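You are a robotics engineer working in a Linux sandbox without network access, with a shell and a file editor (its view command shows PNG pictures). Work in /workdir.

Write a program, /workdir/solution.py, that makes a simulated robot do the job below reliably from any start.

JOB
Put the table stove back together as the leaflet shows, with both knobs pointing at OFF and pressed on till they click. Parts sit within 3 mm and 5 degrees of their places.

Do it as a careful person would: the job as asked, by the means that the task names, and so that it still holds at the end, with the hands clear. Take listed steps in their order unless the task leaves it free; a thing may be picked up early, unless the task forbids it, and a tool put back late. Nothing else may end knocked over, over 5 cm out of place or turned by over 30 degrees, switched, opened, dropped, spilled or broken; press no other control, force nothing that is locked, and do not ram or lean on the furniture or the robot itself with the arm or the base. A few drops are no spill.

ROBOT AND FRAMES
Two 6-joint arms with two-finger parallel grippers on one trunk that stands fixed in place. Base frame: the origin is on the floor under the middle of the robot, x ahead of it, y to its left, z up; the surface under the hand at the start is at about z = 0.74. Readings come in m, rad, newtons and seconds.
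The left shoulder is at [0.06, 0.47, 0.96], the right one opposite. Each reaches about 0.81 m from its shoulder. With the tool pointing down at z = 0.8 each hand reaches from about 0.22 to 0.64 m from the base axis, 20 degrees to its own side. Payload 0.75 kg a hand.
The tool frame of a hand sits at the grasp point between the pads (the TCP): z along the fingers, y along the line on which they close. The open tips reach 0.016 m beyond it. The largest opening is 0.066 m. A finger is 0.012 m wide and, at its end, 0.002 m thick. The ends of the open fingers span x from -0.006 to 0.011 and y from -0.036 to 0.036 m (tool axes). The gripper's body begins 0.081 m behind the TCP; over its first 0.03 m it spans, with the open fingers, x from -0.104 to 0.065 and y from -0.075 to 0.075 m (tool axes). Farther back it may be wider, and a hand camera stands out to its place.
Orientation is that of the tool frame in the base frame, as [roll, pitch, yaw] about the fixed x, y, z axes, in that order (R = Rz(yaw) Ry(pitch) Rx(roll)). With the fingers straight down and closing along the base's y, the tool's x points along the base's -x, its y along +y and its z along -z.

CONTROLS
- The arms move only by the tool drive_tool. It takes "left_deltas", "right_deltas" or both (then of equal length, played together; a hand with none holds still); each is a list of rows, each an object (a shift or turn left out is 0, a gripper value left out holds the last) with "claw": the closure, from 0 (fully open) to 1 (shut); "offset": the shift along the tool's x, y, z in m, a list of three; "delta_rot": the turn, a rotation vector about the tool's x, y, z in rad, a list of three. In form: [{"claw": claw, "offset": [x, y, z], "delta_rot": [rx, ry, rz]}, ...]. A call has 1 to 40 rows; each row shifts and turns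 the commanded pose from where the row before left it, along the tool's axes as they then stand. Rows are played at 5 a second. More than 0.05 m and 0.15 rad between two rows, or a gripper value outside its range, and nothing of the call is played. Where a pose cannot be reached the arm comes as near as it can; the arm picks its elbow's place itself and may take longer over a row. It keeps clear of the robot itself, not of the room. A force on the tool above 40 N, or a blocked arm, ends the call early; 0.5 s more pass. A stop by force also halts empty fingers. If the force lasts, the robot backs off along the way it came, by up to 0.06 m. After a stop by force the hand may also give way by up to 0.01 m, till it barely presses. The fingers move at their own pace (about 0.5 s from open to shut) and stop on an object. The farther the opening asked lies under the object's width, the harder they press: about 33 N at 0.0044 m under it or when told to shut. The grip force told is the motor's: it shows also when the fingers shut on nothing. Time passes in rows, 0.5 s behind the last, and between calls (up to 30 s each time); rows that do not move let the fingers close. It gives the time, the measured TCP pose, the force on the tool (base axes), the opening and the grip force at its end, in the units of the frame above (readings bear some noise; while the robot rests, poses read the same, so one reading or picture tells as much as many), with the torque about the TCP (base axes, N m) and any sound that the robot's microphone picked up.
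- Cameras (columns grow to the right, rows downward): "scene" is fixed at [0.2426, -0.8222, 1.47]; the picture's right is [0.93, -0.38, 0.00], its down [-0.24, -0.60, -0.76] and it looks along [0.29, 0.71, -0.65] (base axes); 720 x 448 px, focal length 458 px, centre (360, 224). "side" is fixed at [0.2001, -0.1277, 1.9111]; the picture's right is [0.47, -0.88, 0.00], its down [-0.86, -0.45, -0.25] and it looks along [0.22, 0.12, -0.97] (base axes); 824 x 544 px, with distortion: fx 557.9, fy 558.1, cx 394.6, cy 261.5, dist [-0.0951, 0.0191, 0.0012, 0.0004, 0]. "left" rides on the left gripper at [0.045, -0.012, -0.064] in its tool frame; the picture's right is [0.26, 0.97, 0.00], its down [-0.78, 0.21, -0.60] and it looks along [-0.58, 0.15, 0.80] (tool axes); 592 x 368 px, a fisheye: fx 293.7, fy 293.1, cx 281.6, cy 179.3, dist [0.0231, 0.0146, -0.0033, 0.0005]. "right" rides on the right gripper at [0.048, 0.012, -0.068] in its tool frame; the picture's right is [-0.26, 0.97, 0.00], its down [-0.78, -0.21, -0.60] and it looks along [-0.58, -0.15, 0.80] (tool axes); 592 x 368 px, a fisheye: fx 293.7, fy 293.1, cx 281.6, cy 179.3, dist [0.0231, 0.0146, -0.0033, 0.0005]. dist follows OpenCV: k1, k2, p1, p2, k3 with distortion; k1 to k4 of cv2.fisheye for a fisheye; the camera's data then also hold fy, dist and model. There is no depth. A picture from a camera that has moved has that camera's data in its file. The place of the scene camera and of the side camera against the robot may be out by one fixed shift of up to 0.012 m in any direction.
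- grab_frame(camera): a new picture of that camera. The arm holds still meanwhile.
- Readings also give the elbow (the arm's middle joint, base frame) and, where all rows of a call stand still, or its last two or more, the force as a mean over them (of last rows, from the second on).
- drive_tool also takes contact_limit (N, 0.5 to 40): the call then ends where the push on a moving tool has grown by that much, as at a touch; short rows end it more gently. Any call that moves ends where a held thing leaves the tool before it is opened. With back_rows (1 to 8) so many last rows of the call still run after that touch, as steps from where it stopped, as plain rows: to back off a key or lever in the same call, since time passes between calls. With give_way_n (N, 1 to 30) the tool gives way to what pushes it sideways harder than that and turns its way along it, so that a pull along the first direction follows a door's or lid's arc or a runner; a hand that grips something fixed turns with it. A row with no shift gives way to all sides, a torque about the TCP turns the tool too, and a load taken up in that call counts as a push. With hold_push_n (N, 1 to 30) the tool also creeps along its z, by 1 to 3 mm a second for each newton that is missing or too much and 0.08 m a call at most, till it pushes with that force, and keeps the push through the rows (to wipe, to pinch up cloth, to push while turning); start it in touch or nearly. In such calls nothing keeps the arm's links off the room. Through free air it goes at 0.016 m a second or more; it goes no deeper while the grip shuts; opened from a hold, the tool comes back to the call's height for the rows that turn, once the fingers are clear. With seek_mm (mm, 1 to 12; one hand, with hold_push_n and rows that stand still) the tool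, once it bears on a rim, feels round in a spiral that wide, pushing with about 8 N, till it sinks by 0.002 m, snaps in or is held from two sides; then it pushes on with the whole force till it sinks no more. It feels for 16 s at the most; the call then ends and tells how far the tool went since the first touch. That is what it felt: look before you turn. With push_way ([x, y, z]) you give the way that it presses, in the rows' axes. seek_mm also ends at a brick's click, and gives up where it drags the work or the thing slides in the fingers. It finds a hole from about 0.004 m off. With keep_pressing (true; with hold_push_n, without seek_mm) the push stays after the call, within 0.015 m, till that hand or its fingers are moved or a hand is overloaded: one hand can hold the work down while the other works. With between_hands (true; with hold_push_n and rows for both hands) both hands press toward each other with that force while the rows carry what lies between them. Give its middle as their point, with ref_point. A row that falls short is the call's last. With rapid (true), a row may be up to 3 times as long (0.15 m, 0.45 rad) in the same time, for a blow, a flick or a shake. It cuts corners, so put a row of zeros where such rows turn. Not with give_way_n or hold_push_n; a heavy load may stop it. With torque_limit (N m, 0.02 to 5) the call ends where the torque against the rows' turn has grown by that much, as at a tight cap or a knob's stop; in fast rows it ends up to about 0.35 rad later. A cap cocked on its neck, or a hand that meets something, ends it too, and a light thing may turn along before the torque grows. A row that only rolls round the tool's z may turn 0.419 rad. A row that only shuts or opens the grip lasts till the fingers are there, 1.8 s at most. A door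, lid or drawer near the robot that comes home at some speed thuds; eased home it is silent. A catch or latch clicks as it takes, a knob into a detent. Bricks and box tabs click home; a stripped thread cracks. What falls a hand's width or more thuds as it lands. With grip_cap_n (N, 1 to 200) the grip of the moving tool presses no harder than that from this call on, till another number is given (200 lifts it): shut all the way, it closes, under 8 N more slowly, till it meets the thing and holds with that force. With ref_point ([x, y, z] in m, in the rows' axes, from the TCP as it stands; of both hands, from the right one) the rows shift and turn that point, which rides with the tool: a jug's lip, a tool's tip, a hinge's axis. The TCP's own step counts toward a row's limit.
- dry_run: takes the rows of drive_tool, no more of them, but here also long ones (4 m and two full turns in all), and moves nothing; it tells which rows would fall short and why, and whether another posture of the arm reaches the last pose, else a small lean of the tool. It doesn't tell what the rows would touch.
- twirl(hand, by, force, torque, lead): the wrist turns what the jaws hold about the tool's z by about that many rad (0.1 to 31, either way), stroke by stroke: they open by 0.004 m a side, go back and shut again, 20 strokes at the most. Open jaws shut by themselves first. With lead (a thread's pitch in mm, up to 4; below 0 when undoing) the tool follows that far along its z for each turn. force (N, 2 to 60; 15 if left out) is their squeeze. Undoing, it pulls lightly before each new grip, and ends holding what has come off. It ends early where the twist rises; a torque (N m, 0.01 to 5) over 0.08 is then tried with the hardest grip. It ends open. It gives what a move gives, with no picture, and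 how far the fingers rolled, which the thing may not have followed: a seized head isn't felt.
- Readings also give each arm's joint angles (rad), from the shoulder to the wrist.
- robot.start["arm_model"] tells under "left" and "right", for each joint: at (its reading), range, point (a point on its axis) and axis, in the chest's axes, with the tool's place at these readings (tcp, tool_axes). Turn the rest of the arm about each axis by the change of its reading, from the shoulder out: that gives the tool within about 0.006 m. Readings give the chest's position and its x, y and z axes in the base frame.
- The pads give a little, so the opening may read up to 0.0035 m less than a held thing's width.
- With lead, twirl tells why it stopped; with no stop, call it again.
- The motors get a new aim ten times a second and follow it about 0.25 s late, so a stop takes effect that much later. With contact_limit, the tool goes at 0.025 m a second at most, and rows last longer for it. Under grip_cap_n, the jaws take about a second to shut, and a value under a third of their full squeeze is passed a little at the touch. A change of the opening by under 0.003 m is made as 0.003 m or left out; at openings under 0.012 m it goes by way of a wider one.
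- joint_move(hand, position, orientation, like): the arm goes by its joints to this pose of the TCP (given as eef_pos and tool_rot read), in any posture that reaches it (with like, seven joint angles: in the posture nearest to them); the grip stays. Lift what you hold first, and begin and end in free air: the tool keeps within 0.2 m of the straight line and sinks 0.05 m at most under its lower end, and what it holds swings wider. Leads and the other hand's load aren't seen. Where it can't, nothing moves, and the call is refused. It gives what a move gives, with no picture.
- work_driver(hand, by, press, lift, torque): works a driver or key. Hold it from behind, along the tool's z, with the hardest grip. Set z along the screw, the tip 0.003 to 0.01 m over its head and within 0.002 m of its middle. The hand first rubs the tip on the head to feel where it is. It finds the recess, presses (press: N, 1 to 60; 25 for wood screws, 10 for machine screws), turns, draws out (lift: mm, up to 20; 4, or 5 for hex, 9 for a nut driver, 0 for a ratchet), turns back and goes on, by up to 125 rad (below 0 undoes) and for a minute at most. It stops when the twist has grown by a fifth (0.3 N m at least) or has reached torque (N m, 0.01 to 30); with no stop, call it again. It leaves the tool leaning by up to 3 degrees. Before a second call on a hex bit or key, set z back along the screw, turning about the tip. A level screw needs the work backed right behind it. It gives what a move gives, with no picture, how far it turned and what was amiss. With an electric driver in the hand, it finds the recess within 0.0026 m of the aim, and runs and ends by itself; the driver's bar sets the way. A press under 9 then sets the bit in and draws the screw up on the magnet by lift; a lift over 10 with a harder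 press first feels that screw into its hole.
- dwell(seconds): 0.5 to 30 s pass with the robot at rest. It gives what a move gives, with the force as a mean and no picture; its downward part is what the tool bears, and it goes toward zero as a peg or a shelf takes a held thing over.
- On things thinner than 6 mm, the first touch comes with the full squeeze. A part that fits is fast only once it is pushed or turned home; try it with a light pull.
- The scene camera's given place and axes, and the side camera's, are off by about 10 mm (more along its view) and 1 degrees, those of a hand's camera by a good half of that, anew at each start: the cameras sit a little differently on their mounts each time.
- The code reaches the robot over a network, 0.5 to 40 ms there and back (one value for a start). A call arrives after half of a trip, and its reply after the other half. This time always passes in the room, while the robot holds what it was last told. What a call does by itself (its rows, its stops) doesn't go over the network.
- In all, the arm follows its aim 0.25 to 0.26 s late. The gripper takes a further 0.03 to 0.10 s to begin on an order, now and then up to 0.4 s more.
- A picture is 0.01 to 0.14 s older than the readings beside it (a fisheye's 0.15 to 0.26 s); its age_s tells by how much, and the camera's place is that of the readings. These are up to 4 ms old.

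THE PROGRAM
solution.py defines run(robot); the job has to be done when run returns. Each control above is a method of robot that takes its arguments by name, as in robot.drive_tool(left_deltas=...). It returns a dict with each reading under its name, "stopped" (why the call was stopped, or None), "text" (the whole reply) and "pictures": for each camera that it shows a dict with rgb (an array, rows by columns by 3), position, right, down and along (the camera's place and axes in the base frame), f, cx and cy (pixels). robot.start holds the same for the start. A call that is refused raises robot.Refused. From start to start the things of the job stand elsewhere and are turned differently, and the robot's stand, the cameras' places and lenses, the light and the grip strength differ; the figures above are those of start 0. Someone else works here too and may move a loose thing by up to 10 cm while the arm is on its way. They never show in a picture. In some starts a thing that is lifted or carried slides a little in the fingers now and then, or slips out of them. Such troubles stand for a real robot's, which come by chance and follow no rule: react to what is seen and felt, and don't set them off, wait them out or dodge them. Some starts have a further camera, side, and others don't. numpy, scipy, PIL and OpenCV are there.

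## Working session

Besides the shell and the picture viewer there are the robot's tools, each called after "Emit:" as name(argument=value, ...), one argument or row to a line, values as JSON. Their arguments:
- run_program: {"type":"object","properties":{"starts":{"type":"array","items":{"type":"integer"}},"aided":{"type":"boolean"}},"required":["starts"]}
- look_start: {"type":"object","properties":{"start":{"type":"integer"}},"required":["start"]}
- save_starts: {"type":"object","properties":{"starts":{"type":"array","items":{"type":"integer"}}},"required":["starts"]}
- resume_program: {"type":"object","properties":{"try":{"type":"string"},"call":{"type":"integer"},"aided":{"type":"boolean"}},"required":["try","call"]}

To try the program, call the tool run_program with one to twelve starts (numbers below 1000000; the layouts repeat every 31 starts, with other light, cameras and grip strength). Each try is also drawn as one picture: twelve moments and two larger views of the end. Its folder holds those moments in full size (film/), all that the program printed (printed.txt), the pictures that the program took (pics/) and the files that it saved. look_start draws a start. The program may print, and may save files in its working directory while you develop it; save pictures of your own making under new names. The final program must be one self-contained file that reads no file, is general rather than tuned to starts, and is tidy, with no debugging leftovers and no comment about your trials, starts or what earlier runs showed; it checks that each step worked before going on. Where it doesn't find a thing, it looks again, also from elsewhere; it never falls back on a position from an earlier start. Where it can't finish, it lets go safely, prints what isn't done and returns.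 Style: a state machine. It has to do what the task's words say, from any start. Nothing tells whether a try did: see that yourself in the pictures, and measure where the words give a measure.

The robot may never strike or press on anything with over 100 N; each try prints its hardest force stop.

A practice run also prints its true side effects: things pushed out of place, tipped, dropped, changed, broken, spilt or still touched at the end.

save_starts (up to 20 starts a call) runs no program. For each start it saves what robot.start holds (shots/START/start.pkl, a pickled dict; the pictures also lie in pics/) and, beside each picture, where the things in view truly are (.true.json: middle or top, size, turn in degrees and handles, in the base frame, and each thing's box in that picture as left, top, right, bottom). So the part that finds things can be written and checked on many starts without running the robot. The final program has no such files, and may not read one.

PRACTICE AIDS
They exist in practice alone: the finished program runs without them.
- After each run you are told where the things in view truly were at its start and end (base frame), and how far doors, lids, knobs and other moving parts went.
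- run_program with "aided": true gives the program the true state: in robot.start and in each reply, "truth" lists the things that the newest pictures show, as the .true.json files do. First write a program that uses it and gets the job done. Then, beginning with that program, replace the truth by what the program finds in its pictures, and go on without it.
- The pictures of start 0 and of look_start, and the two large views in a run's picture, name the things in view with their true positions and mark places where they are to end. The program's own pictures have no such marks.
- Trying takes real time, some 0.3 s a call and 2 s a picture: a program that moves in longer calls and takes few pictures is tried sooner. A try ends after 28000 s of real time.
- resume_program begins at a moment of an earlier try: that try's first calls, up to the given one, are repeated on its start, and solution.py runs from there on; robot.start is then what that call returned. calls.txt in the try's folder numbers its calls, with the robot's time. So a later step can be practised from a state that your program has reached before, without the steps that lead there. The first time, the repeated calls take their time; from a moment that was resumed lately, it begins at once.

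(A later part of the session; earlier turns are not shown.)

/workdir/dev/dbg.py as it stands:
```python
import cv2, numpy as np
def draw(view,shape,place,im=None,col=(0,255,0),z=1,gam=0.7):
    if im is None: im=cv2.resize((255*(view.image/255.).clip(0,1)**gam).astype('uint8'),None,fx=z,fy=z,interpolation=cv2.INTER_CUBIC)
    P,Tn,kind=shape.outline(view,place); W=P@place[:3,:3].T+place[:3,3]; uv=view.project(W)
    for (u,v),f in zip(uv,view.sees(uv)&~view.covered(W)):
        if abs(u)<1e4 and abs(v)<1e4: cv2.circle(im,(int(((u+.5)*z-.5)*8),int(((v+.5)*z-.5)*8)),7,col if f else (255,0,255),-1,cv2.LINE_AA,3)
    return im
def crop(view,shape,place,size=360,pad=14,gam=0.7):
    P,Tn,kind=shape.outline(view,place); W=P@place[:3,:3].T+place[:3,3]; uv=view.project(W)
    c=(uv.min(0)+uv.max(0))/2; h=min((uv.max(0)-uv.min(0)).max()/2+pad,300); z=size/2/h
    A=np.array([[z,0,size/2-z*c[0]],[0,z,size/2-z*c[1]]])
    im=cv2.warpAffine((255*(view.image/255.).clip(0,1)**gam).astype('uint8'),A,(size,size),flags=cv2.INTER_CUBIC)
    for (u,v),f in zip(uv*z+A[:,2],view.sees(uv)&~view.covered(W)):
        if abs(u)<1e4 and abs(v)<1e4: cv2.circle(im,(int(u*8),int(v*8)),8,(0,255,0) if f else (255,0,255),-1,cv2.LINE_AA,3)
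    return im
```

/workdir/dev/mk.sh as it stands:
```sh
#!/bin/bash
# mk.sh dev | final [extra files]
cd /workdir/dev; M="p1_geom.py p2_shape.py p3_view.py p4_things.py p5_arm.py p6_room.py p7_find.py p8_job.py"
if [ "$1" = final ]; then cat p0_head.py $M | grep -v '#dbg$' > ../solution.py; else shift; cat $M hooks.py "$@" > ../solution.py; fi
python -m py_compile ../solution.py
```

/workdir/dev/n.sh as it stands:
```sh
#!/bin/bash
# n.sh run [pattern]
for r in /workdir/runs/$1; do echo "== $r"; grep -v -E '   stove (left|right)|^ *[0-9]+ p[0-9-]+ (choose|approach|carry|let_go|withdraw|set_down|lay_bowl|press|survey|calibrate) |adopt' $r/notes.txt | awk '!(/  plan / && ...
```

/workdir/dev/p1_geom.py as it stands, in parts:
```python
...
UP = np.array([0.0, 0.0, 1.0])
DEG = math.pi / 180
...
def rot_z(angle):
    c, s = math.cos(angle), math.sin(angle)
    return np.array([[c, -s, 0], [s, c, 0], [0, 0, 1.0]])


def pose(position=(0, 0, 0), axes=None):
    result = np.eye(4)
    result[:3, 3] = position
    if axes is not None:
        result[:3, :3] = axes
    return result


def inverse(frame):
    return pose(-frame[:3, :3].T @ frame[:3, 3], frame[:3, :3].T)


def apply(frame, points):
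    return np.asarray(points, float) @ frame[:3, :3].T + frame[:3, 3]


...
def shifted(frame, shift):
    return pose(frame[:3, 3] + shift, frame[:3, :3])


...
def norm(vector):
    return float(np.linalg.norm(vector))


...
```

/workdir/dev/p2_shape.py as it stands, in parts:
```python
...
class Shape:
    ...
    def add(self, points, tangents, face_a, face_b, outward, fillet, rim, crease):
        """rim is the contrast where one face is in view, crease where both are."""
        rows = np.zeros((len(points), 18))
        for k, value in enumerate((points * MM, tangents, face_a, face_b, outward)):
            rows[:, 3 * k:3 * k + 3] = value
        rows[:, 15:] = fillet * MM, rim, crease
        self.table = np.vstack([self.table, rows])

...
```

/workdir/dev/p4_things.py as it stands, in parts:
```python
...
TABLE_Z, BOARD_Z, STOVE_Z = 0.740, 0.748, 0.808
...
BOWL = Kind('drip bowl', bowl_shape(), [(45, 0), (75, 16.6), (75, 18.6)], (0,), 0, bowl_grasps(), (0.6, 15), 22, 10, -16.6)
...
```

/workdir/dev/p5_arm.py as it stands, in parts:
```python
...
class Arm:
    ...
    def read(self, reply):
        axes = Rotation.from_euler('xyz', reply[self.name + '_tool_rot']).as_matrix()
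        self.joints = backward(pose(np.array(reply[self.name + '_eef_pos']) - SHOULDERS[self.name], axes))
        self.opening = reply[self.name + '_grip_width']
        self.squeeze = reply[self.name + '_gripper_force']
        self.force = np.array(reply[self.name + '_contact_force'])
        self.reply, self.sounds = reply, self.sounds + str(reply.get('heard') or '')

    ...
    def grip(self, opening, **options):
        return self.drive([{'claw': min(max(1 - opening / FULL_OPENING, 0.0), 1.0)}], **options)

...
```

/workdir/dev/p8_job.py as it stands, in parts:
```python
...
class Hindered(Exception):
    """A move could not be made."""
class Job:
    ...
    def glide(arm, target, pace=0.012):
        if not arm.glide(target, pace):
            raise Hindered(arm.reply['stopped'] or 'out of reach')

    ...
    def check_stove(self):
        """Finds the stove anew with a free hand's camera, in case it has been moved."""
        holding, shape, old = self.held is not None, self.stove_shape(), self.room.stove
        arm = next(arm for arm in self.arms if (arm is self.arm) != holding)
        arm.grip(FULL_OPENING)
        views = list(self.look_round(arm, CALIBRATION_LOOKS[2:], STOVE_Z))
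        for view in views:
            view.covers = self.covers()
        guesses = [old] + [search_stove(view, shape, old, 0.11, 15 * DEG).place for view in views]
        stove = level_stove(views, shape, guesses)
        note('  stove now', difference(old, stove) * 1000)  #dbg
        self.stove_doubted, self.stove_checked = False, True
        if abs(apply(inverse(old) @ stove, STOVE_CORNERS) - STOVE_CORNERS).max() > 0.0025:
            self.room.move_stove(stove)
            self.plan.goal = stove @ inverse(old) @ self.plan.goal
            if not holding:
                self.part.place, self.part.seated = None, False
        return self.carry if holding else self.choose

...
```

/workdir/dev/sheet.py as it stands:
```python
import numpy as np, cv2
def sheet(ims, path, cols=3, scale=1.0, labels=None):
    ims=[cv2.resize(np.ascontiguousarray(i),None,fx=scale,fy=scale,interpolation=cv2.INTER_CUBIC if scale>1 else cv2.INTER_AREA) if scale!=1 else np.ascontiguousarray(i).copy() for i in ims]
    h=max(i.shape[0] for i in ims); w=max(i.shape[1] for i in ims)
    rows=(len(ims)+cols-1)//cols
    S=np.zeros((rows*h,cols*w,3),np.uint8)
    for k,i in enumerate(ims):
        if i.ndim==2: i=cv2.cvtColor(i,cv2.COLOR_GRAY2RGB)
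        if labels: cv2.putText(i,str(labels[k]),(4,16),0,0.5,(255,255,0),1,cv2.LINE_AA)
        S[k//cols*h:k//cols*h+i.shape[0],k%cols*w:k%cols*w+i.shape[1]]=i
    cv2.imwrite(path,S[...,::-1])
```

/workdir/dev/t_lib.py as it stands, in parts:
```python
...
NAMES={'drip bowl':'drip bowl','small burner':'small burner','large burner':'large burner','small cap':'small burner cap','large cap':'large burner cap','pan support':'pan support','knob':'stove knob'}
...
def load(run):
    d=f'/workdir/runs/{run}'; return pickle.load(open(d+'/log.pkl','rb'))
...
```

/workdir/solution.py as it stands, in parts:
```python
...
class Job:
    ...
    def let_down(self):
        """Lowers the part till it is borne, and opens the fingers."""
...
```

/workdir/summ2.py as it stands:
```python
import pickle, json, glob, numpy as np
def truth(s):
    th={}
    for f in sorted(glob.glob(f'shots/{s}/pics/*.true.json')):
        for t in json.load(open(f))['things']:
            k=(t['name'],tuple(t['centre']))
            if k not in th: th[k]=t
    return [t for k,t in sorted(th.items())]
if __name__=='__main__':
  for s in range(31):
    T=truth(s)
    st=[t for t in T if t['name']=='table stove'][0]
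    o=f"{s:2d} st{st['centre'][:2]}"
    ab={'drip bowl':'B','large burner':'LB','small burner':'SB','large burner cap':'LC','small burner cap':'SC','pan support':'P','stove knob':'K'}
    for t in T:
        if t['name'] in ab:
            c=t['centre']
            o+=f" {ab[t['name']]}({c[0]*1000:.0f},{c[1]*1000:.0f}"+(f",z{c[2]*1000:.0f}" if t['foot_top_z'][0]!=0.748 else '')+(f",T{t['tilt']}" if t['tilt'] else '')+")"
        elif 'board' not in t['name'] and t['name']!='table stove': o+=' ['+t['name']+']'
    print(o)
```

```bash
cd /workdir; export OMP_NUM_THREADS=1; cat > dev/t_rel.py <<'E'
exec(open('/workdir/dev/t_lib.py').read())
# end offsets of each part from the mean of its burner and cap
for run in sorted(glob.glob('runs/'+sys.argv[1]+'_start*')):
    L=load(run.split('/')[1]); last={}
    for e in L['pics']:
        T=e['truth'] or []; st=[t for t in T if t['name']=='table stove']
        if not st: continue
        S=pose([*st[0]['centre'][:2],STOVE_Z],rot_z((st[0]['yaw']+90)*DEG))
        for t in T:
            c=apply(inverse(S),t['centre'])*1000; sg=np.sign(c[1])
            if norm(c[:2]-(26,122.4*sg))<8 and t['name'] in NAMES.values() and c[2]<21: last[t['name'].split()[-1],sg]=np.array(t['centre'][:2])*1000
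    o=''
    for sg in (1,-1):
        if ('burner',sg) in last:
            for n in ('bowl','cap','support'):
                if (n,sg) in last and norm(last[n,sg]-last['burner',sg])>1.9: o+=f' {n}{sg:+.0f} {last[n,sg]-last["burner",sg]}'
    if o: print(run,o)
E
python dev/t_rel.py '03[12]'; cd dev; ./n.sh 032_start32 | sed -n '/pre right pan/,/pre left knob/p' | cut -c1-150;  ./n.sh '032_start3[457]' 'after.*yaw -?(4[0-9]|13[0-9])\.[0-9] TRUE.* z 0|==' | cut -c1-150
```

```text
runs/031_start10  bowl+1 [-3.  0.]
runs/031_start18  bowl+1 [-2.  0.] support-1 [-2.  0.]
runs/031_start25  bowl-1 [ 1. -2.]
runs/032_start32  bowl-1 [0. 2.]
runs/032_start34  support+1 [2. 0.]
runs/032_start35  bowl-1 [-1.  2.]
runs/032_start36  bowl-1 [0. 2.]
runs/032_start37  bowl-1 [0. 2.]
runs/032_start39  bowl+1 [2. 1.]
runs/032_start44  bowl-1 [-1.  3.]
p64 pre right pan support s0.67 q0.75/86 at [83.5 -351.7 -39.3] tilt 0 moved [2.1 1.1 0.5]
p64 plan right cost 0.12 lean 10>10 final True
p64 take right pan support
p64 closed 4.6 32 [-0.4 -0.2 -0.5]
p65 load w 4.6 q0.81/52 [0.9 -0.1 -0. -1.8 -11.7] TRUE [0.3 1.1 -0.8] tilt 1 yaw -3 z -28
p66 load w 4.6 q0.80/52 [0. 0.3 -0.4 0. 6.8] TRUE [0.7 0.2 -1.1] tilt 0 yaw 45 z 24
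p66 stove q0.56/35 [0.9 -0.1 0.6]
p66 check_stove right pan support
p69 stove now [0.1 -1. 0.2 0. -0. -9.8]
p70 load w 4.6 q0.85/55 [-0.1 0.1 0.3 3. 5.5] TRUE [1.4 0.8 -1.6] tilt 0 yaw 43 z 23
p70 stove q0.60/36 [-0.2 -0. 0.5]
p70 down [0.2 0.3 -0.9] (2.6,0.2,11.3)F-2 (2.4,-0.5,8.8)F0 (1.1,0.3,8.3)F-0 (0.5,1.0,6.7)F-0 (-1.5,-0.1,1.3)F0
p70 rest [-0.4 -0.1 0.9]
p71 stove q0.77/47 [-0.1 -0.4 0.3]
p71 after q0.76/110 [-0.1 -0.4 1.2] tilt 0.4 yaw 43.8 TRUE [-0.2 0.4 -0.] tilt 0 yaw 43 z 0
p71 plan left cost 0.21 lean 10>10 final True
p72 pre left knob s0.62 q0.77/49 at [-192.6 35.6 -45.8] tilt 1 moved [-0.2 0.3 0.1]
== /workdir/runs/032_start34
p59 after q0.79/125 [2. -0. 1.] tilt 0.2 yaw -45.8 TRUE [2.8 -0.4 -0.] tilt 0 yaw -46 z 0
p63 after q0.84/98 [0.3 0.2 1.2] tilt 0.1 yaw 45.1 TRUE [0.8 1.4 -0.] tilt 0 yaw 45 z 0
== /workdir/runs/032_start35
p54 after q0.78/121 [-1.1 0.1 1.] tilt 0.4 yaw -45.5 TRUE [-0.2 -0.4 -0.] tilt 0 yaw 44 z 0
p58 after q0.77/112 [-0.6 0. 1.3] tilt 0.1 yaw 43.2 TRUE [-1.2 0.4 -0.] tilt 0 yaw 133 z 0
== /workdir/runs/032_start37
p55 after q0.79/109 [-1.2 -0.4 0.8] tilt 0.3 yaw -43.9 TRUE [-0.2 -0.4 -0.] tilt 0 yaw 136 z 0
p63 after q0.76/110 [-0.1 0.2 1.3] tilt 0.2 yaw 45.7 TRUE [-0.2 1.4 -0.] tilt 0 yaw 45 z 0
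```

```bash
cd /workdir; grep -h -E 'check_bowl|bowl q' runs/02[6-9]_start*/notes.txt runs/03*_start*/notes.txt | python -c "
import sys,re,numpy as np
R={'left':[],'right':[]}
for l in sys.stdin:
    if 'check_bowl' in l: side=l.split()[3]; continue
    b=re.findall(r'\[([^\]]*)\]',l)
    if len(b)<3: continue
    m=np.array(b[0].split(),float); t=np.array(b[2].split(),float)[:2]-[.8,0]; q=re.findall(r'q([0-9.]+)',l)
    if min(map(float,q))>.5: R[side].append((*m,*t))
for s,r in R.items():
    r=np.array(r); d=r[:,2:]-r[:,:2]; print(s,len(r),'true-meas mean',d.mean(0).round(2),'sd',d.std(0).round(2),'true mean',r[:,2:].mean(0).round(2))
"; cd dev; ./n.sh '032_start44' 'bowl q|pushing|after.* z -17' | cut -c1-150; ./n.sh '032_start3[267]' 'bowl q|==' | cut -c1-150
```

```text
== /workdir/runs/032_start44
p25 after q0.78/101 [2.2 0.6 0.4] tilt 0.1 yaw -80.0 TRUE [2.8 -0.4 -0.7] tilt 0 yaw -35 z -17
p26 bowl q0.71/89 jet q0.73/16 [2.9 -0.] [-1. 0.5 0.2] TRUE [2.8 -0.4 -0.7] tilt 0 yaw -35 z -17
p26 pushing -0.9 -8.2 -1.3 [3.5 1.8 -2.]
p27 bowl q0.75/97 jet q0.87/20 [2.1 0.] [-1.1 0.4 -0.] TRUE [1.8 -0.4 -0.7] tilt 0 yaw -35 z -17
p27 pushing -0.1 -6.9 -0.8 [3.4 1.6 -2.4]
p28 bowl q0.72/94 jet q0.91/21 [1.6 0.] [-1.3 0.5 0.] TRUE [1.8 -0.4 -0.7] tilt 0 yaw -35 z -17
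p32 after q0.86/71 [-1.1 1.3 0.6] tilt 0.4 yaw -10.0 TRUE [-0.2 2.4 -0.7] tilt 0 yaw 155 z -17
p33 bowl q0.79/103 jet q0.77/17 [-0.5 2.1] [-0.8 -0.9 0.5] TRUE [-0.2 2.4 -0.7] tilt 0 yaw 155 z -17
p33 pushing -0.9 -8.9 -1.3 [-2.7 4.8 -3.5]
p34 bowl q0.78/101 jet q0.73/16 [-0.5 1.6] [-0.7 -0.5 0.2] TRUE [-0.2 2.4 -0.7] tilt 0 yaw 155 z -17
== /workdir/runs/032_start32
p30 bowl q0.82/108 jet q0.82/18 [-0.3 0.2] [-1.1 0.2 0.3] TRUE [-0.2 -0.4 -0.7] tilt 0 yaw -154 z -17
p38 bowl q0.81/105 jet q0.86/19 [-0.4 1.9] [-0.8 -0.6 0.7] TRUE [-0.2 2.4 -0.7] tilt 0 yaw -85 z -17
p39 bowl q0.77/102 jet q0.77/17 [-0.2 1.3] [-0.8 -0.5 0.6] TRUE [0.8 2.4 -0.7] tilt 0 yaw -85 z -17
== /workdir/runs/032_start36
p26 bowl q0.74/97 jet q0.95/21 [0.3 0.7] [-0.7 -0.3 0.1] TRUE [0.8 0.6 -0.7] tilt 0 yaw 56 z -17
p31 bowl q0.79/100 jet q0.68/15 [-0.2 1.2] [-0.9 -0.5 0.6] TRUE [0.8 2.4 -0.7] tilt 0 yaw 160 z -17
== /workdir/runs/032_start37
p26 bowl q0.81/108 jet q0.86/19 [2.5 0.1] [-0.8 0.3 0.8] TRUE [3.8 -0.4 -0.7] tilt 0 yaw 175 z -17
p27 bowl q0.78/104 jet q1.00/22 [-1.2 -0.5] [-0.7 0.5 0.7] TRUE [0.8 -0.4 -0.7] tilt 0 yaw 175 z -17
p32 bowl q0.87/117 jet q0.77/17 [-0.4 1.6] [-0.3 -0.5 0.6] TRUE [-0.2 2.4 -0.7] tilt 0 yaw -56 z -17Traceback (most recent call last):
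  File "<string>", line 9, in <module>
    if min(map(float,q))>.5: R[side].append((*m,*t))
                               ^^^^
NameError: name 'side' is not defined. Did you mean: 'slice'?
```

```bash
cd /workdir; grep -h -E 'drip bowl|bowl q' runs/02[6-9]_start*/notes.txt runs/03*_start*/notes.txt | python -c "
import sys,re,numpy as np
R={'left':[],'right':[]}
for l in sys.stdin:
    if 'bowl q' not in l: side='left' if 'left drip' in l else 'right'; continue
    b=re.findall(r'\[([^\]]*)\]',l)
    if len(b)<3: continue
    m=np.array(b[0].split(),float); t=np.array(b[2].split(),float)[:2]-[.8,0]; q=re.findall(r'q([0-9.]+)',l)
    if min(map(float,q))>.5: R[side].append((*m,*t))
for s,r in R.items():
    r=np.array(r); d=r[:,2:]-r[:,:2]; print(s,len(r),'true-meas mean',d.mean(0).round(2),'sd',d.std(0).round(2),'true mean',r[:,2:].mean(0).round(2))
"; OMP_NUM_THREADS=1 python - <<'E'
exec(open('/workdir/dev/t_lib.py').read())
np.set_printoptions(precision=2)
R={1:[],-1:[]}
for run in sorted(glob.glob('runs/03*_start*')+glob.glob('runs/02[2-8]_start*')):
    L=load(run.split('/')[1]); last={}
    for e in L['pics']:
        T=e['truth'] or []; st=[t for t in T if t['name']=='table stove']
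        if not st: continue
        S=pose([*st[0]['centre'][:2],STOVE_Z],rot_z((st[0]['yaw']+90)*DEG))
        for t in T:
            c=apply(inverse(S),t['centre'])*1000; sg=np.sign(c[1])
            if norm(c[:2]-(26,122.4*sg))<4 and t['name'].endswith('burner') and c[2]<0: last[sg]=c[:2]
    for sg,c in last.items(): R[sg].append(c)
for sg in R: print(sg,len(R[sg]),np.mean(R[sg],0),np.std(R[sg],0))
E
```

```text
left 91 true-meas mean [-0.36 -0.23] sd [0.41 0.32] true mean [ 0.27 -0.61]
right 84 true-meas mean [-0.37  0.54] sd [0.37 0.33] true mean [-0.08  0.94]
1 47 [ 26.02 122.07] [0.52 0.44]
-1 47 [  25.83 -122.05] [0.48 0.36]
```

```bash
cd /workdir; python - <<'E'
import glob,re,collections
C=collections.Counter(); Q=[]
for f in glob.glob('runs/02[2-9]_start*/notes.txt')+glob.glob('runs/03*_start*/notes.txt'):
    n=collections.Counter()
    for l in open(f):
        m=re.search(r'  stove (left|right) ([0-9.]+)/(\d+)',l)
        if m:
            ok=float(m[2])>.6 and int(m[3])>60; n[m[1]]+=ok; Q.append(float(m[2]))
    for v in n.values(): C[v]+=1
print(sorted(C.items()))
import numpy as np; print(np.percentile(Q,[0,1,5,25,50]))
E
grep -h -B3 'TROUBLE.*left the tool\|TROUBLE it slipped' runs/02[0-9]_start*/notes.txt runs/03*_start*/notes.txt | grep -v '!!' | sed -E 's/ +/ /g; s/the commanded.*//' | cut -c1-90 | awk '/^--/{print "";next}{printf "%s |",$0}' | cut -c1-220
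```

```text
[(5, 3), (6, 113)]
[0.58   0.7095 0.81   0.92   0.95  ]
 456 p42 take left small cap | 471 p42 closed 44.5 33 [-1. -1. -0.9] | 474 p42 TROUBLE stopped in row 6 (left hand): the held thing left the tool;  |
 514 p46 take left pan support | 520 p46 closed 4.4 32 [-0.4 0.6 0.8] | 524 p46 TROUBLE stopped in row 5 (left hand): the held thing left the tool;  |
 391 p38 take left small burner | 401 p38 closed 44.5 33 [-0.2 0.1 0.7] | 405 p38 TROUBLE stopped in row 6 (left hand): the held thing left the tool;  |
 524 p47 load w 4.6 q0.94/67 [ 0.3 -0.4 -0. 0.4 -7.5] TRUE [ 5.1 -0.6 -0.3] tilt 5 yaw -39 | 524 p47 carry left pan support | 528 p47 TROUBLE stopped in row 13 (left hand): the held thing left the tool;  |
 586 p55 load w 4.4 q0.96/46 [-0.2 0.7 0.3 3.8 -2.1] TRUE [ 0.9 0.2 -0.8] tilt 5 yaw 12 z  | 586 p55 carry left pan support | 588 p55 TROUBLE stopped in row 6 (left hand): the held thing left the tool;  |
 481 p45 load w 56.7 q0.55/33 [ 0.9 -0.2 0.7 -2.2 -8.5] TRUE [0.8 0.2 0.7] tilt 0 yaw -1 z | 481 p45 carry right large cap | 483 p45 TROUBLE stopped in row 4 (right hand): the held thing left the tool;  |
 297 p32 take left small burner | 305 p32 closed 44.8 33 [-0.1 0.6 -1.1] | 309 p32 TROUBLE stopped in row 6 (left hand): the held thing left the tool;  |
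 772 p64 load w 4.6 q0.93/51 [-0.2 0.1 0.1 -4.2 -4. ] TRUE [ 0.5 0.5 -1.3] tilt 1 yaw 45 z | 772 p64 carry right pan support | 774 p64 TROUBLE stopped in row 6 (right hand): the held thing left the tool;  |
 386 p38 load w 44.9 q0.93/56 [-0.2 0.7 0.6 -0.1 5.2] TRUE [ 1.2 -0.1 -0.2] tilt 0 yaw -46 | 386 p38 carry left small burner | 389 p38 TROUBLE stopped in row 10 (left hand): the held thing left the tool;  |
 323 p33 take left small burner | 333 p33 closed 43.8 28 [-0.5 0.3 0.1] | 337 p33 TROUBLE stopped in row 5 (left hand): the held thing left the tool;  |
 622 p57 load w 4.6 q0.93/25 [-0.4 -0.2 0.3 3.1 2.3] TRUE [ 2.2 0.3 -1.3] tilt 2 yaw 92 z  | 622 p57 carry left pan support | 624 p57 TROUBLE stopped in row 5 (left hand): the held thing left the tool;  |
 315 p33 take left small burner | 320 p33 closed 43.8 27 [ 0. -0.7 0.7] | 324 p33 TROUBLE stopped in row 6 (left hand): the held thing left the tool;  |
 528 p49 take right large cap | 539 p49 closed 56.8 33 [0.3 0. 0.4] | 542 p49 TROUBLE stopped in row 6 (right hand): the held thing left the tool;  |
 530 p50 take right large cap | 536 p50 closed 56.8 30 [-0.1 -1. -0.5] | 539 p50 TROUBLE stopped in row 5 (right hand): the held thing left the tool;  |
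```

```bash
cd /workdir/dev; sed -i 's/STOVE_CORNERS).max() > 0.0025/STOVE_CORNERS).max() > 0.0035/' p8_job.py; cat > x5.py <<'E'

_carry = Job.carry
DROPPED = set()
def carry(self):
    if self.part not in DROPPED:
        DROPPED.add(self.part); arm = self.arm
        arm.glide(shifted(arm.tool, 0.012 * UP), 0.008)
        arm.grip(min(arm.opening + (0.02 if self.part.kind is BOWL else 0.008), 0.066))
        if self.part.kind is BOWL: arm.glide(shifted(arm.tool, 0.03 * UP), 0.02)
        self.robot.dwell(seconds=1); arm.grip(0)
        raise Hindered('test drop')
    return _carry(self)
Job.carry = carry
E
./mk.sh dev x5.py
```

```text
(no output)
```

Emit:
run_program(
  starts=[45,47,48,50,52],
  aided=true,
)

```text
start 45: the program ran to its end; ended at 1203 s after 831 calls; force stops 0; side effects: none; picture: runs/033_start45/film.png
truly, at the start (base frame, m): table stove middle [0.56, 0.0, 0.782], turned -90.0 degrees; drip bowl middle [0.407, 0.466, 0.757], turned -77.0 degrees; pan support middle [0.687, 0.432, 0.765], turned -146.0 degrees; small burner middle [0.32, 0.227, 0.76], turned -83.0 degrees; small burner cap middle [0.333, 0.138, 0.755], turned -143.0 degrees; drip bowl middle [0.41, -0.365, 0.757], turned -90.0 degrees; pan support middle [0.598, -0.365, 0.767], turned -45.0 degrees; large burner middle [0.352, -0.246, 0.766], turned -161.0 degrees; large burner cap middle [0.365, -0.09, 0.755], turned -90.0 degrees; stove knob middle [0.365, 0.031, 0.762], turned -125.0 degrees; stove knob middle [0.365, -0.031, 0.762], turned -55.0 degrees; narrow white board middle [0.365, 0.0, 0.744], turned -90.0 degrees; long grey board middle [0.51, -0.365, 0.744], turned -90.0 degrees
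truly, at the end (base frame, m): table stove middle [0.56, 0.0, 0.782], turned -90.0 degrees; drip bowl middle [0.587, 0.123, 0.8], turned -167.0 degrees; pan support middle [0.586, 0.122, 0.827], turned 134.0 degrees; small burner middle [0.586, 0.122, 0.805], turned 46.0 degrees; small burner cap middle [0.585, 0.122, 0.826], turned -162.0 degrees; drip bowl middle [0.586, -0.121, 0.8], turned -145.0 degrees; pan support middle [0.586, -0.122, 0.827], turned -45.0 degrees; large burner middle [0.586, -0.122, 0.805], turned -94.0 degrees; large burner cap middle [0.585, -0.123, 0.826], turned -99.0 degrees; stove knob middle [0.464, 0.033, 0.824], turned -89.0 degrees; stove knob middle [0.464, -0.033, 0.824], turned -89.0 degrees; white cake box right front ear middle [0.411, 0.649, 0.741], turned to -0.0 degrees (shut 90.0, open 0.0); long grey board middle [0.51, -0.365, 0.744], turned -90.0 degrees; long white board middle [0.536, 0.383, 0.744], turned -88.0 degrees; white cake box right side middle [0.518, 0.649, 0.741], turned to -0.0 degrees (shut 90.0, open 0.0); white cake box inner wall middle [0.358, 0.76, 0.741], turned to -0.0 degrees (shut 90.0, open 0.0)
truly, parts that move: white cake box right side turns from 90 (shut) to 0 (open) degrees: -0 at the start, -0 to -0 on the way, -0 at the end; white cake box right back ear turns from 90 (shut) to 0 (open) degrees: 0 at the start, 0 to 0 on the way, 0 at the end; white cake box right front ear turns from 90 (shut) to 0 (open) degrees: -0 at the start, -0 to -0 on the way, -0 at the end; white cake box inner wall turns from 90 (shut) to 0 (open) degrees: -0 at the start, -0 to -0 on the way, -0 at the end; white cake box wall top turns from 90 (shut) to 0 (open) degrees: -0 at the start, -0 to -0 on the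 way, -0 at the end; white cake box right lid wing turns from 90 (shut) to 0 (open) degrees: 0 at the start, 0 to 0 on the way, 0 at the end
left drip bowl: test drop
right drip bowl: test drop
left small burner: test drop
right large burner: test drop
left small cap: test drop
right large cap: test drop
left pan support: test drop
right pan support: test drop
right pan support: stopped in row 6 (right hand): the held thing left the tool; the commanded pose is now the measured one
left knob: test drop
right knob: test drop
tries [3, 3, 2, 2, 2, 2, 2, 3, 2, 2] cpu 89

start 47: the program ran to its end; ended at 1264 s after 882 calls; force stops 0; side effects: none; picture: runs/033_start47/film.png
truly, at the start (base frame, m): table stove middle [0.51, 0.06, 0.782], turned -90.0 degrees; drip bowl middle [0.337, 0.441, 0.757], turned 164.0 degrees; pan support middle [0.609, 0.478, 0.766], turned 175.0 degrees; small burner middle [0.313, 0.259, 0.768], turned -153.0 degrees; small burner cap middle [0.293, 0.182, 0.755], turned 28.0 degrees; drip bowl middle [0.343, -0.296, 0.757], turned -91.0 degrees; pan support middle [0.53, -0.283, 0.767], turned -92.0 degrees; large burner middle [0.296, -0.135, 0.768], turned -35.0 degrees; large burner cap middle [0.309, -0.034, 0.755], turned -89.0 degrees; stove knob middle [0.307, 0.087, 0.762], turned -124.0 degrees; stove knob middle [0.308, 0.025, 0.762], turned -54.0 degrees; narrow white board middle [0.307, 0.056, 0.744], turned -89.0 degrees; long grey board middle [0.443, -0.298, 0.744], turned -91.0 degrees
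truly, at the end (base frame, m): table stove middle [0.51, 0.06, 0.782], turned -90.0 degrees; drip bowl middle [0.536, 0.181, 0.8], turned 178.0 degrees; pan support middle [0.535, 0.183, 0.827], turned 135.0 degrees; small burner middle [0.535, 0.182, 0.805], turned -114.0 degrees; small burner cap middle [0.535, 0.182, 0.826], turned 97.0 degrees; drip bowl middle [0.536, -0.063, 0.8], turned -144.0 degrees; pan support middle [0.535, -0.063, 0.827], turned -44.0 degrees; large burner middle [0.536, -0.062, 0.805], turned 4.0 degrees; large burner cap middle [0.536, -0.062, 0.826], turned -121.0 degrees; stove knob middle [0.414, 0.092, 0.824], turned -90.0 degrees; stove knob middle [0.414, 0.026, 0.824], turned -89.0 degrees; long white board middle [0.482, 0.426, 0.744], turned -93.0 degrees; long grey board middle [0.443, -0.298, 0.744], turned -91.0 degrees; white cake box right front ear middle [0.361, 0.699, 0.741], turned to -0.0 degrees (shut 90.0, open 0.0); folded orange t-shirt middle [0.605, -0.525, 0.771], turned -89.0 degrees; white cake box right side middle [0.468, 0.699, 0.741], turned to -0.0 degrees (shut 90.0, open 0.0)
truly, parts that move: white cake box right side turns from 90 (shut) to 0 (open) degrees: -0 at the start, -0 to -0 on the way, -0 at the end; white cake box right back ear turns from 90 (shut) to 0 (open) degrees: 0 at the start, 0 to 0 on the way, 0 at the end; white cake box right front ear turns from 90 (shut) to 0 (open) degrees: -0 at the start, -0 to -0 on the way, -0 at the end; white cake box inner wall turns from 90 (shut) to 0 (open) degrees: -0 at the start, -0 to -0 on the way, -0 at the end; white cake box wall top turns from 90 (shut) to 0 (open) degrees: -0 at the start, -0 to -0 on the way, -0 at the end; white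 cake box front wall turns from 90 (shut) to 0 (open) degrees: -0 at the start, -0 to -0 on the way, -0 at the end; white cake box right lid wing turns from 90 (shut) to 0 (open) degrees: 0 at the start, 0 to 0 on the way, 0 at the end
left drip bowl: test drop
right drip bowl: test drop
left small burner: test drop
right large burner: test drop
left small cap: test drop
right large cap: test drop
left pan support: test drop
right pan support: test drop
left knob: test drop
right knob: test drop
tries [3, 3, 2, 2, 2, 2, 2, 2, 2, 2] cpu 85

start 48: the program ran to its end; ended at 1416 s after 958 calls; force stops 0; side effects: none; picture: runs/033_start48/film.png
truly, at the start (base frame, m): table stove middle [0.556, -0.048, 0.782], turned -91.0 degrees; drip bowl middle [0.389, 0.34, 0.757], turned -74.0 degrees; pan support middle [0.647, 0.365, 0.767], turned -69.0 degrees; small burner middle [0.311, 0.17, 0.764], turned 24.0 degrees; small burner cap middle [0.373, 0.055, 0.755], turned 99.0 degrees; drip bowl middle [0.41, -0.415, 0.757], turned -90.0 degrees; pan support middle [0.598, -0.415, 0.767], turned -45.0 degrees; large burner middle [0.333, -0.22, 0.768], turned -13.0 degrees; large burner cap middle [0.365, -0.14, 0.755], turned -90.0 degrees; stove knob middle [0.365, -0.019, 0.762], turned -125.0 degrees; stove knob middle [0.365, -0.081, 0.762], turned -55.0 degrees; narrow white board middle [0.365, -0.05, 0.744], turned -90.0 degrees; long grey board middle [0.51, -0.415, 0.744], turned -90.0 degrees
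truly, at the end (base frame, m): table stove middle [0.556, -0.047, 0.782], turned -91.0 degrees; drip bowl middle [0.585, 0.073, 0.8], turned 8.0 degrees; pan support middle [0.583, 0.074, 0.827], turned -136.0 degrees; small burner middle [0.584, 0.074, 0.805], turned -51.0 degrees; small burner cap middle [0.585, 0.074, 0.826], turned 77.0 degrees; drip bowl middle [0.58, -0.169, 0.8], turned -117.0 degrees; pan support middle [0.58, -0.17, 0.827], turned -45.0 degrees; large burner middle [0.58, -0.17, 0.805], turned -56.0 degrees; large burner cap middle [0.58, -0.17, 0.826], turned -106.0 degrees; stove knob middle [0.461, -0.013, 0.824], turned -91.0 degrees; stove knob middle [0.46, -0.079, 0.824], turned -91.0 degrees; white cake box right front ear middle [0.411, 0.6, 0.741], turned to -0.0 degrees (shut 90.0, open 0.0); long grey board middle [0.51, -0.415, 0.744], turned -90.0 degrees; white cake box inner wall middle [0.358, 0.71, 0.741], turned to -0.0 degrees (shut 90.0, open 0.0); white cake box right side middle [0.518, 0.6, 0.741], turned to -0.0 degrees (shut 90.0, open 0.0); white cake box wall top middle [0.385, 0.71, 0.741], turned to -0.0 degrees (shut 90.0, open 0.0)
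truly, parts that move: white cake box right side turns from 90 (shut) to 0 (open) degrees: -0 at the start, -0 to -0 on the way, -0 at the end; white cake box right back ear turns from 90 (shut) to 0 (open) degrees: 0 at the start, 0 to 0 on the way, 0 at the end; white cake box right front ear turns from 90 (shut) to 0 (open) degrees: -0 at the start, -0 to -0 on the way, -0 at the end; white cake box inner wall turns from 90 (shut) to 0 (open) degrees: -0 at the start, -0 to -0 on the way, -0 at the end; white cake box wall top turns from 90 (shut) to 0 (open) degrees: -0 at the start, -0 to -0 on the way, -0 at the end; white cake box front wall turns from 90 (shut) to 0 (open) degrees: -0 at the start, -0 to -0 on the way, -0 at the end; white cake box right lid wing turns from 90 (shut) to 0 (open) degrees: 0 at the start, 0 to 0 on the way, 0 at the end
left drip bowl: test drop
right drip bowl: test drop
left small burner: test drop
right large burner: test drop
left small cap: test drop
right large cap: stopped in row 6 (right hand): the held thing left the tool; the commanded pose is now the measured one
right large cap: test drop
right large cap: stopped in row 9 (right hand): the held thing left the tool; the commanded pose is now the measured one
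left pan support: test drop
right pan support: test drop
left knob: test drop
right knob: test drop
tries [3, 3, 3, 2, 2, 4, 2, 3, 2, 2] cpu 99

start 50: the program ran to its end; ended at 1214 s after 841 calls; force stops 0; side effects: none; picture: runs/033_start50/film.png
truly, at the start (base frame, m): table stove middle [0.56, 0.0, 0.782], turned -90.0 degrees; drip bowl middle [0.419, 0.432, 0.757], turned 107.0 degrees; pan support middle [0.643, 0.42, 0.766], turned -98.0 degrees; small burner middle [0.358, 0.166, 0.768], turned -89.0 degrees; small burner cap middle [0.36, 0.086, 0.755], turned -89.0 degrees; drip bowl middle [0.41, -0.365, 0.757], turned -90.0 degrees; pan support middle [0.598, -0.365, 0.767], turned -45.0 degrees; large burner middle [0.325, -0.236, 0.76], turned -116.0 degrees; large burner cap middle [0.349, -0.153, 0.755], turned -169.0 degrees; stove knob middle [0.361, 0.027, 0.762], turned -124.0 degrees; stove knob middle [0.363, -0.035, 0.762], turned -54.0 degrees; narrow white board middle [0.362, -0.004, 0.744], turned -89.0 degrees; long white board middle [0.504, 0.366, 0.744], turned -86.0 degrees
truly, at the end (base frame, m): table stove middle [0.56, 0.0, 0.782], turned -90.0 degrees; drip bowl middle [0.586, 0.121, 0.8], turned 135.0 degrees; pan support middle [0.585, 0.123, 0.827], turned -135.0 degrees; small burner middle [0.586, 0.122, 0.805], turned -107.0 degrees; small burner cap middle [0.587, 0.123, 0.826], turned -89.0 degrees; drip bowl middle [0.585, -0.12, 0.8], turned -115.0 degrees; pan support middle [0.585, -0.122, 0.827], turned -45.0 degrees; large burner middle [0.587, -0.122, 0.805], turned -6.0 degrees; large burner cap middle [0.587, -0.122, 0.826], turned -139.0 degrees; stove knob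 middle [0.464, 0.033, 0.824], turned -90.0 degrees; stove knob middle [0.464, -0.033, 0.824], turned -90.0 degrees; white cake box right front ear middle [0.411, 0.65, 0.741], turned to -0.0 degrees (shut 90.0, open 0.0); long grey board middle [0.51, -0.365, 0.744], turned -90.0 degrees; long white board middle [0.504, 0.366, 0.744], turned -86.0 degrees; white cake box right side middle [0.518, 0.65, 0.741], turned to -0.0 degrees (shut 90.0, open 0.0); white cake box inner wall middle [0.358, 0.76, 0.741], turned to -0.0 degrees (shut 90.0, open 0.0)
truly, parts that move: white cake box right side turns from 90 (shut) to 0 (open) degrees: -0 at the start, -0 to -0 on the way, -0 at the end; white cake box right back ear turns from 90 (shut) to 0 (open) degrees: 0 at the start, 0 to 0 on the way, 0 at the end; white cake box right front ear turns from 90 (shut) to 0 (open) degrees: -0 at the start, -0 to -0 on the way, -0 at the end; white cake box inner wall turns from 90 (shut) to 0 (open) degrees: -0 at the start, -0 to -0 on the way, -0 at the end; white cake box wall top turns from 90 (shut) to 0 (open) degrees: -0 at the start, -0 to -0 on the way, -0 at the end; white cake box front wall turns from 90 (shut) to 0 (open) degrees: -0 at the start, -0 to -0 on the way, -0 at the end; white cake box right lid wing turns from 90 (shut) to 0 (open) degrees: 0 at the start, 0 to 0 on the way, 0 at the end
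left drip bowl: test drop
right drip bowl: test drop
left small burner: test drop
right large burner: test drop
left small cap: test drop
right large cap: test drop
left pan support: test drop
right pan support: test drop
left knob: test drop
right knob: test drop
tries [3, 3, 2, 2, 2, 2, 2, 2, 2, 2] cpu 93

start 52: the program ran to its end; ended at 1213 s after 845 calls; force stops 0; side effects: none; picture: runs/033_start52/film.png
truly, at the start (base frame, m): table stove middle [0.56, 0.0, 0.782], turned -90.0 degrees; drip bowl middle [0.459, 0.364, 0.757], turned -85.0 degrees; pan support middle [0.678, 0.435, 0.765], turned 129.0 degrees; small burner middle [0.335, 0.236, 0.76], turned 128.0 degrees; small burner cap middle [0.363, 0.096, 0.755], turned -89.0 degrees; drip bowl middle [0.41, -0.365, 0.757], turned -90.0 degrees; pan support middle [0.598, -0.365, 0.767], turned -45.0 degrees; large burner middle [0.33, -0.176, 0.768], turned 2.0 degrees; large burner cap middle [0.366, -0.084, 0.755], turned -89.0 degrees; stove knob middle [0.364, 0.037, 0.762], turned -124.0 degrees; stove knob middle [0.365, -0.025, 0.762], turned -54.0 degrees; narrow white board middle [0.365, 0.006, 0.744], turned -89.0 degrees; long white board middle [0.527, 0.373, 0.744], turned -87.0 degrees; long grey board middle [0.51, -0.365, 0.744], turned -90.0 degrees
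truly, at the end (base frame, m): table stove middle [0.56, 0.0, 0.782], turned -90.0 degrees; drip bowl middle [0.585, 0.123, 0.8], turned -28.0 degrees; pan support middle [0.586, 0.121, 0.827], turned 45.0 degrees; small burner middle [0.586, 0.122, 0.805], turned -103.0 degrees; small burner cap middle [0.586, 0.123, 0.826], turned -69.0 degrees; drip bowl middle [0.587, -0.122, 0.8], turned -121.0 degrees; pan support middle [0.585, -0.122, 0.827], turned -46.0 degrees; large burner middle [0.586, -0.122, 0.805], turned 31.0 degrees; large burner cap middle [0.586, -0.121, 0.826], turned -100.0 degrees; stove knob middle [0.464, 0.033, 0.824], turned -90.0 degrees; stove knob middle [0.464, -0.033, 0.824], turned -90.0 degrees; white cake box right front ear middle [0.411, 0.649, 0.741], turned to -0.0 degrees (shut 90.0, open 0.0); long grey board middle [0.51, -0.365, 0.744], turned -90.0 degrees; long white board middle [0.527, 0.373, 0.744], turned -87.0 degrees; white cake box right side middle [0.518, 0.649, 0.741], turned to -0.0 degrees (shut 90.0, open 0.0); white cake box inner wall middle [0.358, 0.76, 0.741], turned to -0.0 degrees (shut 90.0, open 0.0)
truly, parts that move: white cake box right side turns from 90 (shut) to 0 (open) degrees: -0 at the start, -0 to -0 on the way, -0 at the end; white cake box right back ear turns from 90 (shut) to 0 (open) degrees: 0 at the start, 0 to 0 on the way, 0 at the end; white cake box right front ear turns from 90 (shut) to 0 (open) degrees: -0 at the start, -0 to -0 on the way, -0 at the end; white cake box inner wall turns from 90 (shut) to 0 (open) degrees: -0 at the start, -0 to -0 on the way, -0 at the end; white cake box front wall turns from 90 (shut) to 0 (open) degrees: -0 at the start, -0 to -0 on the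 way, -0 at the end; white cake box wall top turns from 90 (shut) to 0 (open) degrees: -0 at the start, -0 to -0 on the way, -0 at the end; white cake box right lid wing turns from 90 (shut) to 0 (open) degrees: 0 at the start, 0 to 0 on the way, 0 at the end
left drip bowl: test drop
right drip bowl: test drop
left small burner: test drop
right large burner: test drop
left small cap: test drop
right large cap: test drop
left pan support: test drop
right pan support: test drop
left knob: test drop
right knob: test drop
tries [3, 3, 2, 2, 2, 2, 2, 2, 2, 2] cpu 90
```

```bash
cd /workdir/dev; cat > p0_head.py <<'E'
"""Puts the table stove together: drip bowls, burners, caps, pan supports, and last the knobs, pointing at OFF.

The hands' cameras find everything, by fitting the known outlines of stove and parts to the edges in their
pictures. The stove also serves to calibrate both arms. Each part is looked at before it is taken, in the
fingers, and in its seat; a step that did not work is done again. The states are the methods of Job:

    calibrate > survey > choose > (find >) approach > take > carry > lay_bowl or set_down (> press)
    > let_go > withdraw (> check_bowl > push_bowl) > choose > ... > inspect > finish

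A wedged bowl leads to slide_bowl, a stove that may have moved to check_stove, and a hindered move or a lost
grip to recover, put_back and let_down.
"""

E
./mk.sh final; cd ..; wc -l solution.py; grep -n -E 'note|LOG|JOB|keep\(|dbg|true_of|pickle|open\(' solution.py; awk 'length>125{print FILENAME": "FNR": "length}' solution.py; python -m pyflakes solution.py 2>&1 | head; python - <<'E'
import ast,re,collections
src=open('/workdir/solution.py').read(); t=ast.parse(src)
words=collections.Counter(re.findall(r'[A-Za-z_]\w*',src))
names=set()
for n in ast.walk(t):
    if isinstance(n,(ast.FunctionDef,ast.ClassDef)): names.add(n.name)
    if isinstance(n,ast.Name) and isinstance(n.ctx,ast.Store): names.add(n.id)
    if isinstance(n,ast.Attribute) and isinstance(n.ctx,ast.Store): names.add(n.attr)
    if isinstance(n,ast.arg): names.add(n.arg)
print('once only:',[n for n in names if words[n]==1])
for f in ast.walk(t):
    if isinstance(f,ast.FunctionDef):
        st={n.id for n in ast.walk(f) if isinstance(n,ast.Name) and isinstance(n.ctx,ast.Store)}|{a.arg for a in f.args.args}
        ld={n.id for n in ast.walk(f) if isinstance(n,ast.Name) and isinstance(n.ctx,ast.Load)}
        if st-ld-{'_','self'}: print(f.name,st-ld)
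at_st={n.attr for n in ast.walk(t) if isinstance(n,ast.Attribute) and isinstance(n.ctx,ast.Store)}
at_ld={n.attr for n in ast.walk(t) if isinstance(n,ast.Attribute) and isinstance(n.ctx,ast.Load)}
print('attrs never read',at_st-at_ld)
E
grep -n 'options' solution.py
```

```text
1719 solution.py
solution.py: 663: 126
solution.py: 812: 132
solution.py: 968: 130
solution.py: 1019: 131
solution.py: 1032: 130
solution.py: 1048: 133
solution.py: 1193: 129
solution.py: 1262: 131
solution.py: 1323: 132
solution.py: 1332: 134
solution.py: 1467: 132
python3.13: No module named pyflakes
once only: ['squeeze', '__str__']
attrs never read {'squeeze'}
756:    def drive(self, rows, **options):
757:        self.read(self.robot.drive_tool(**{self.name + '_deltas': rows}, **options))
762:    def follow(self, path, **options):
776:        return all(self.drive(rows[first:first + 40], **options) for first in range(0, len(rows), 40))
778:    def sweep(self, joints, **options):
786:        return self.follow(start + shares[:, None] * (joints - start), **options)
788:    def glide(self, target, pace=0.012, **options):
794:        return self.freedom(tools).min() > -0.07 and self.follow(self.joints_for(tools), **options)
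827:    def grip(self, opening, **options):
828:        return self.drive([{'claw': min(max(1 - opening / FULL_OPENING, 0.0), 1.0)}], **options)
```

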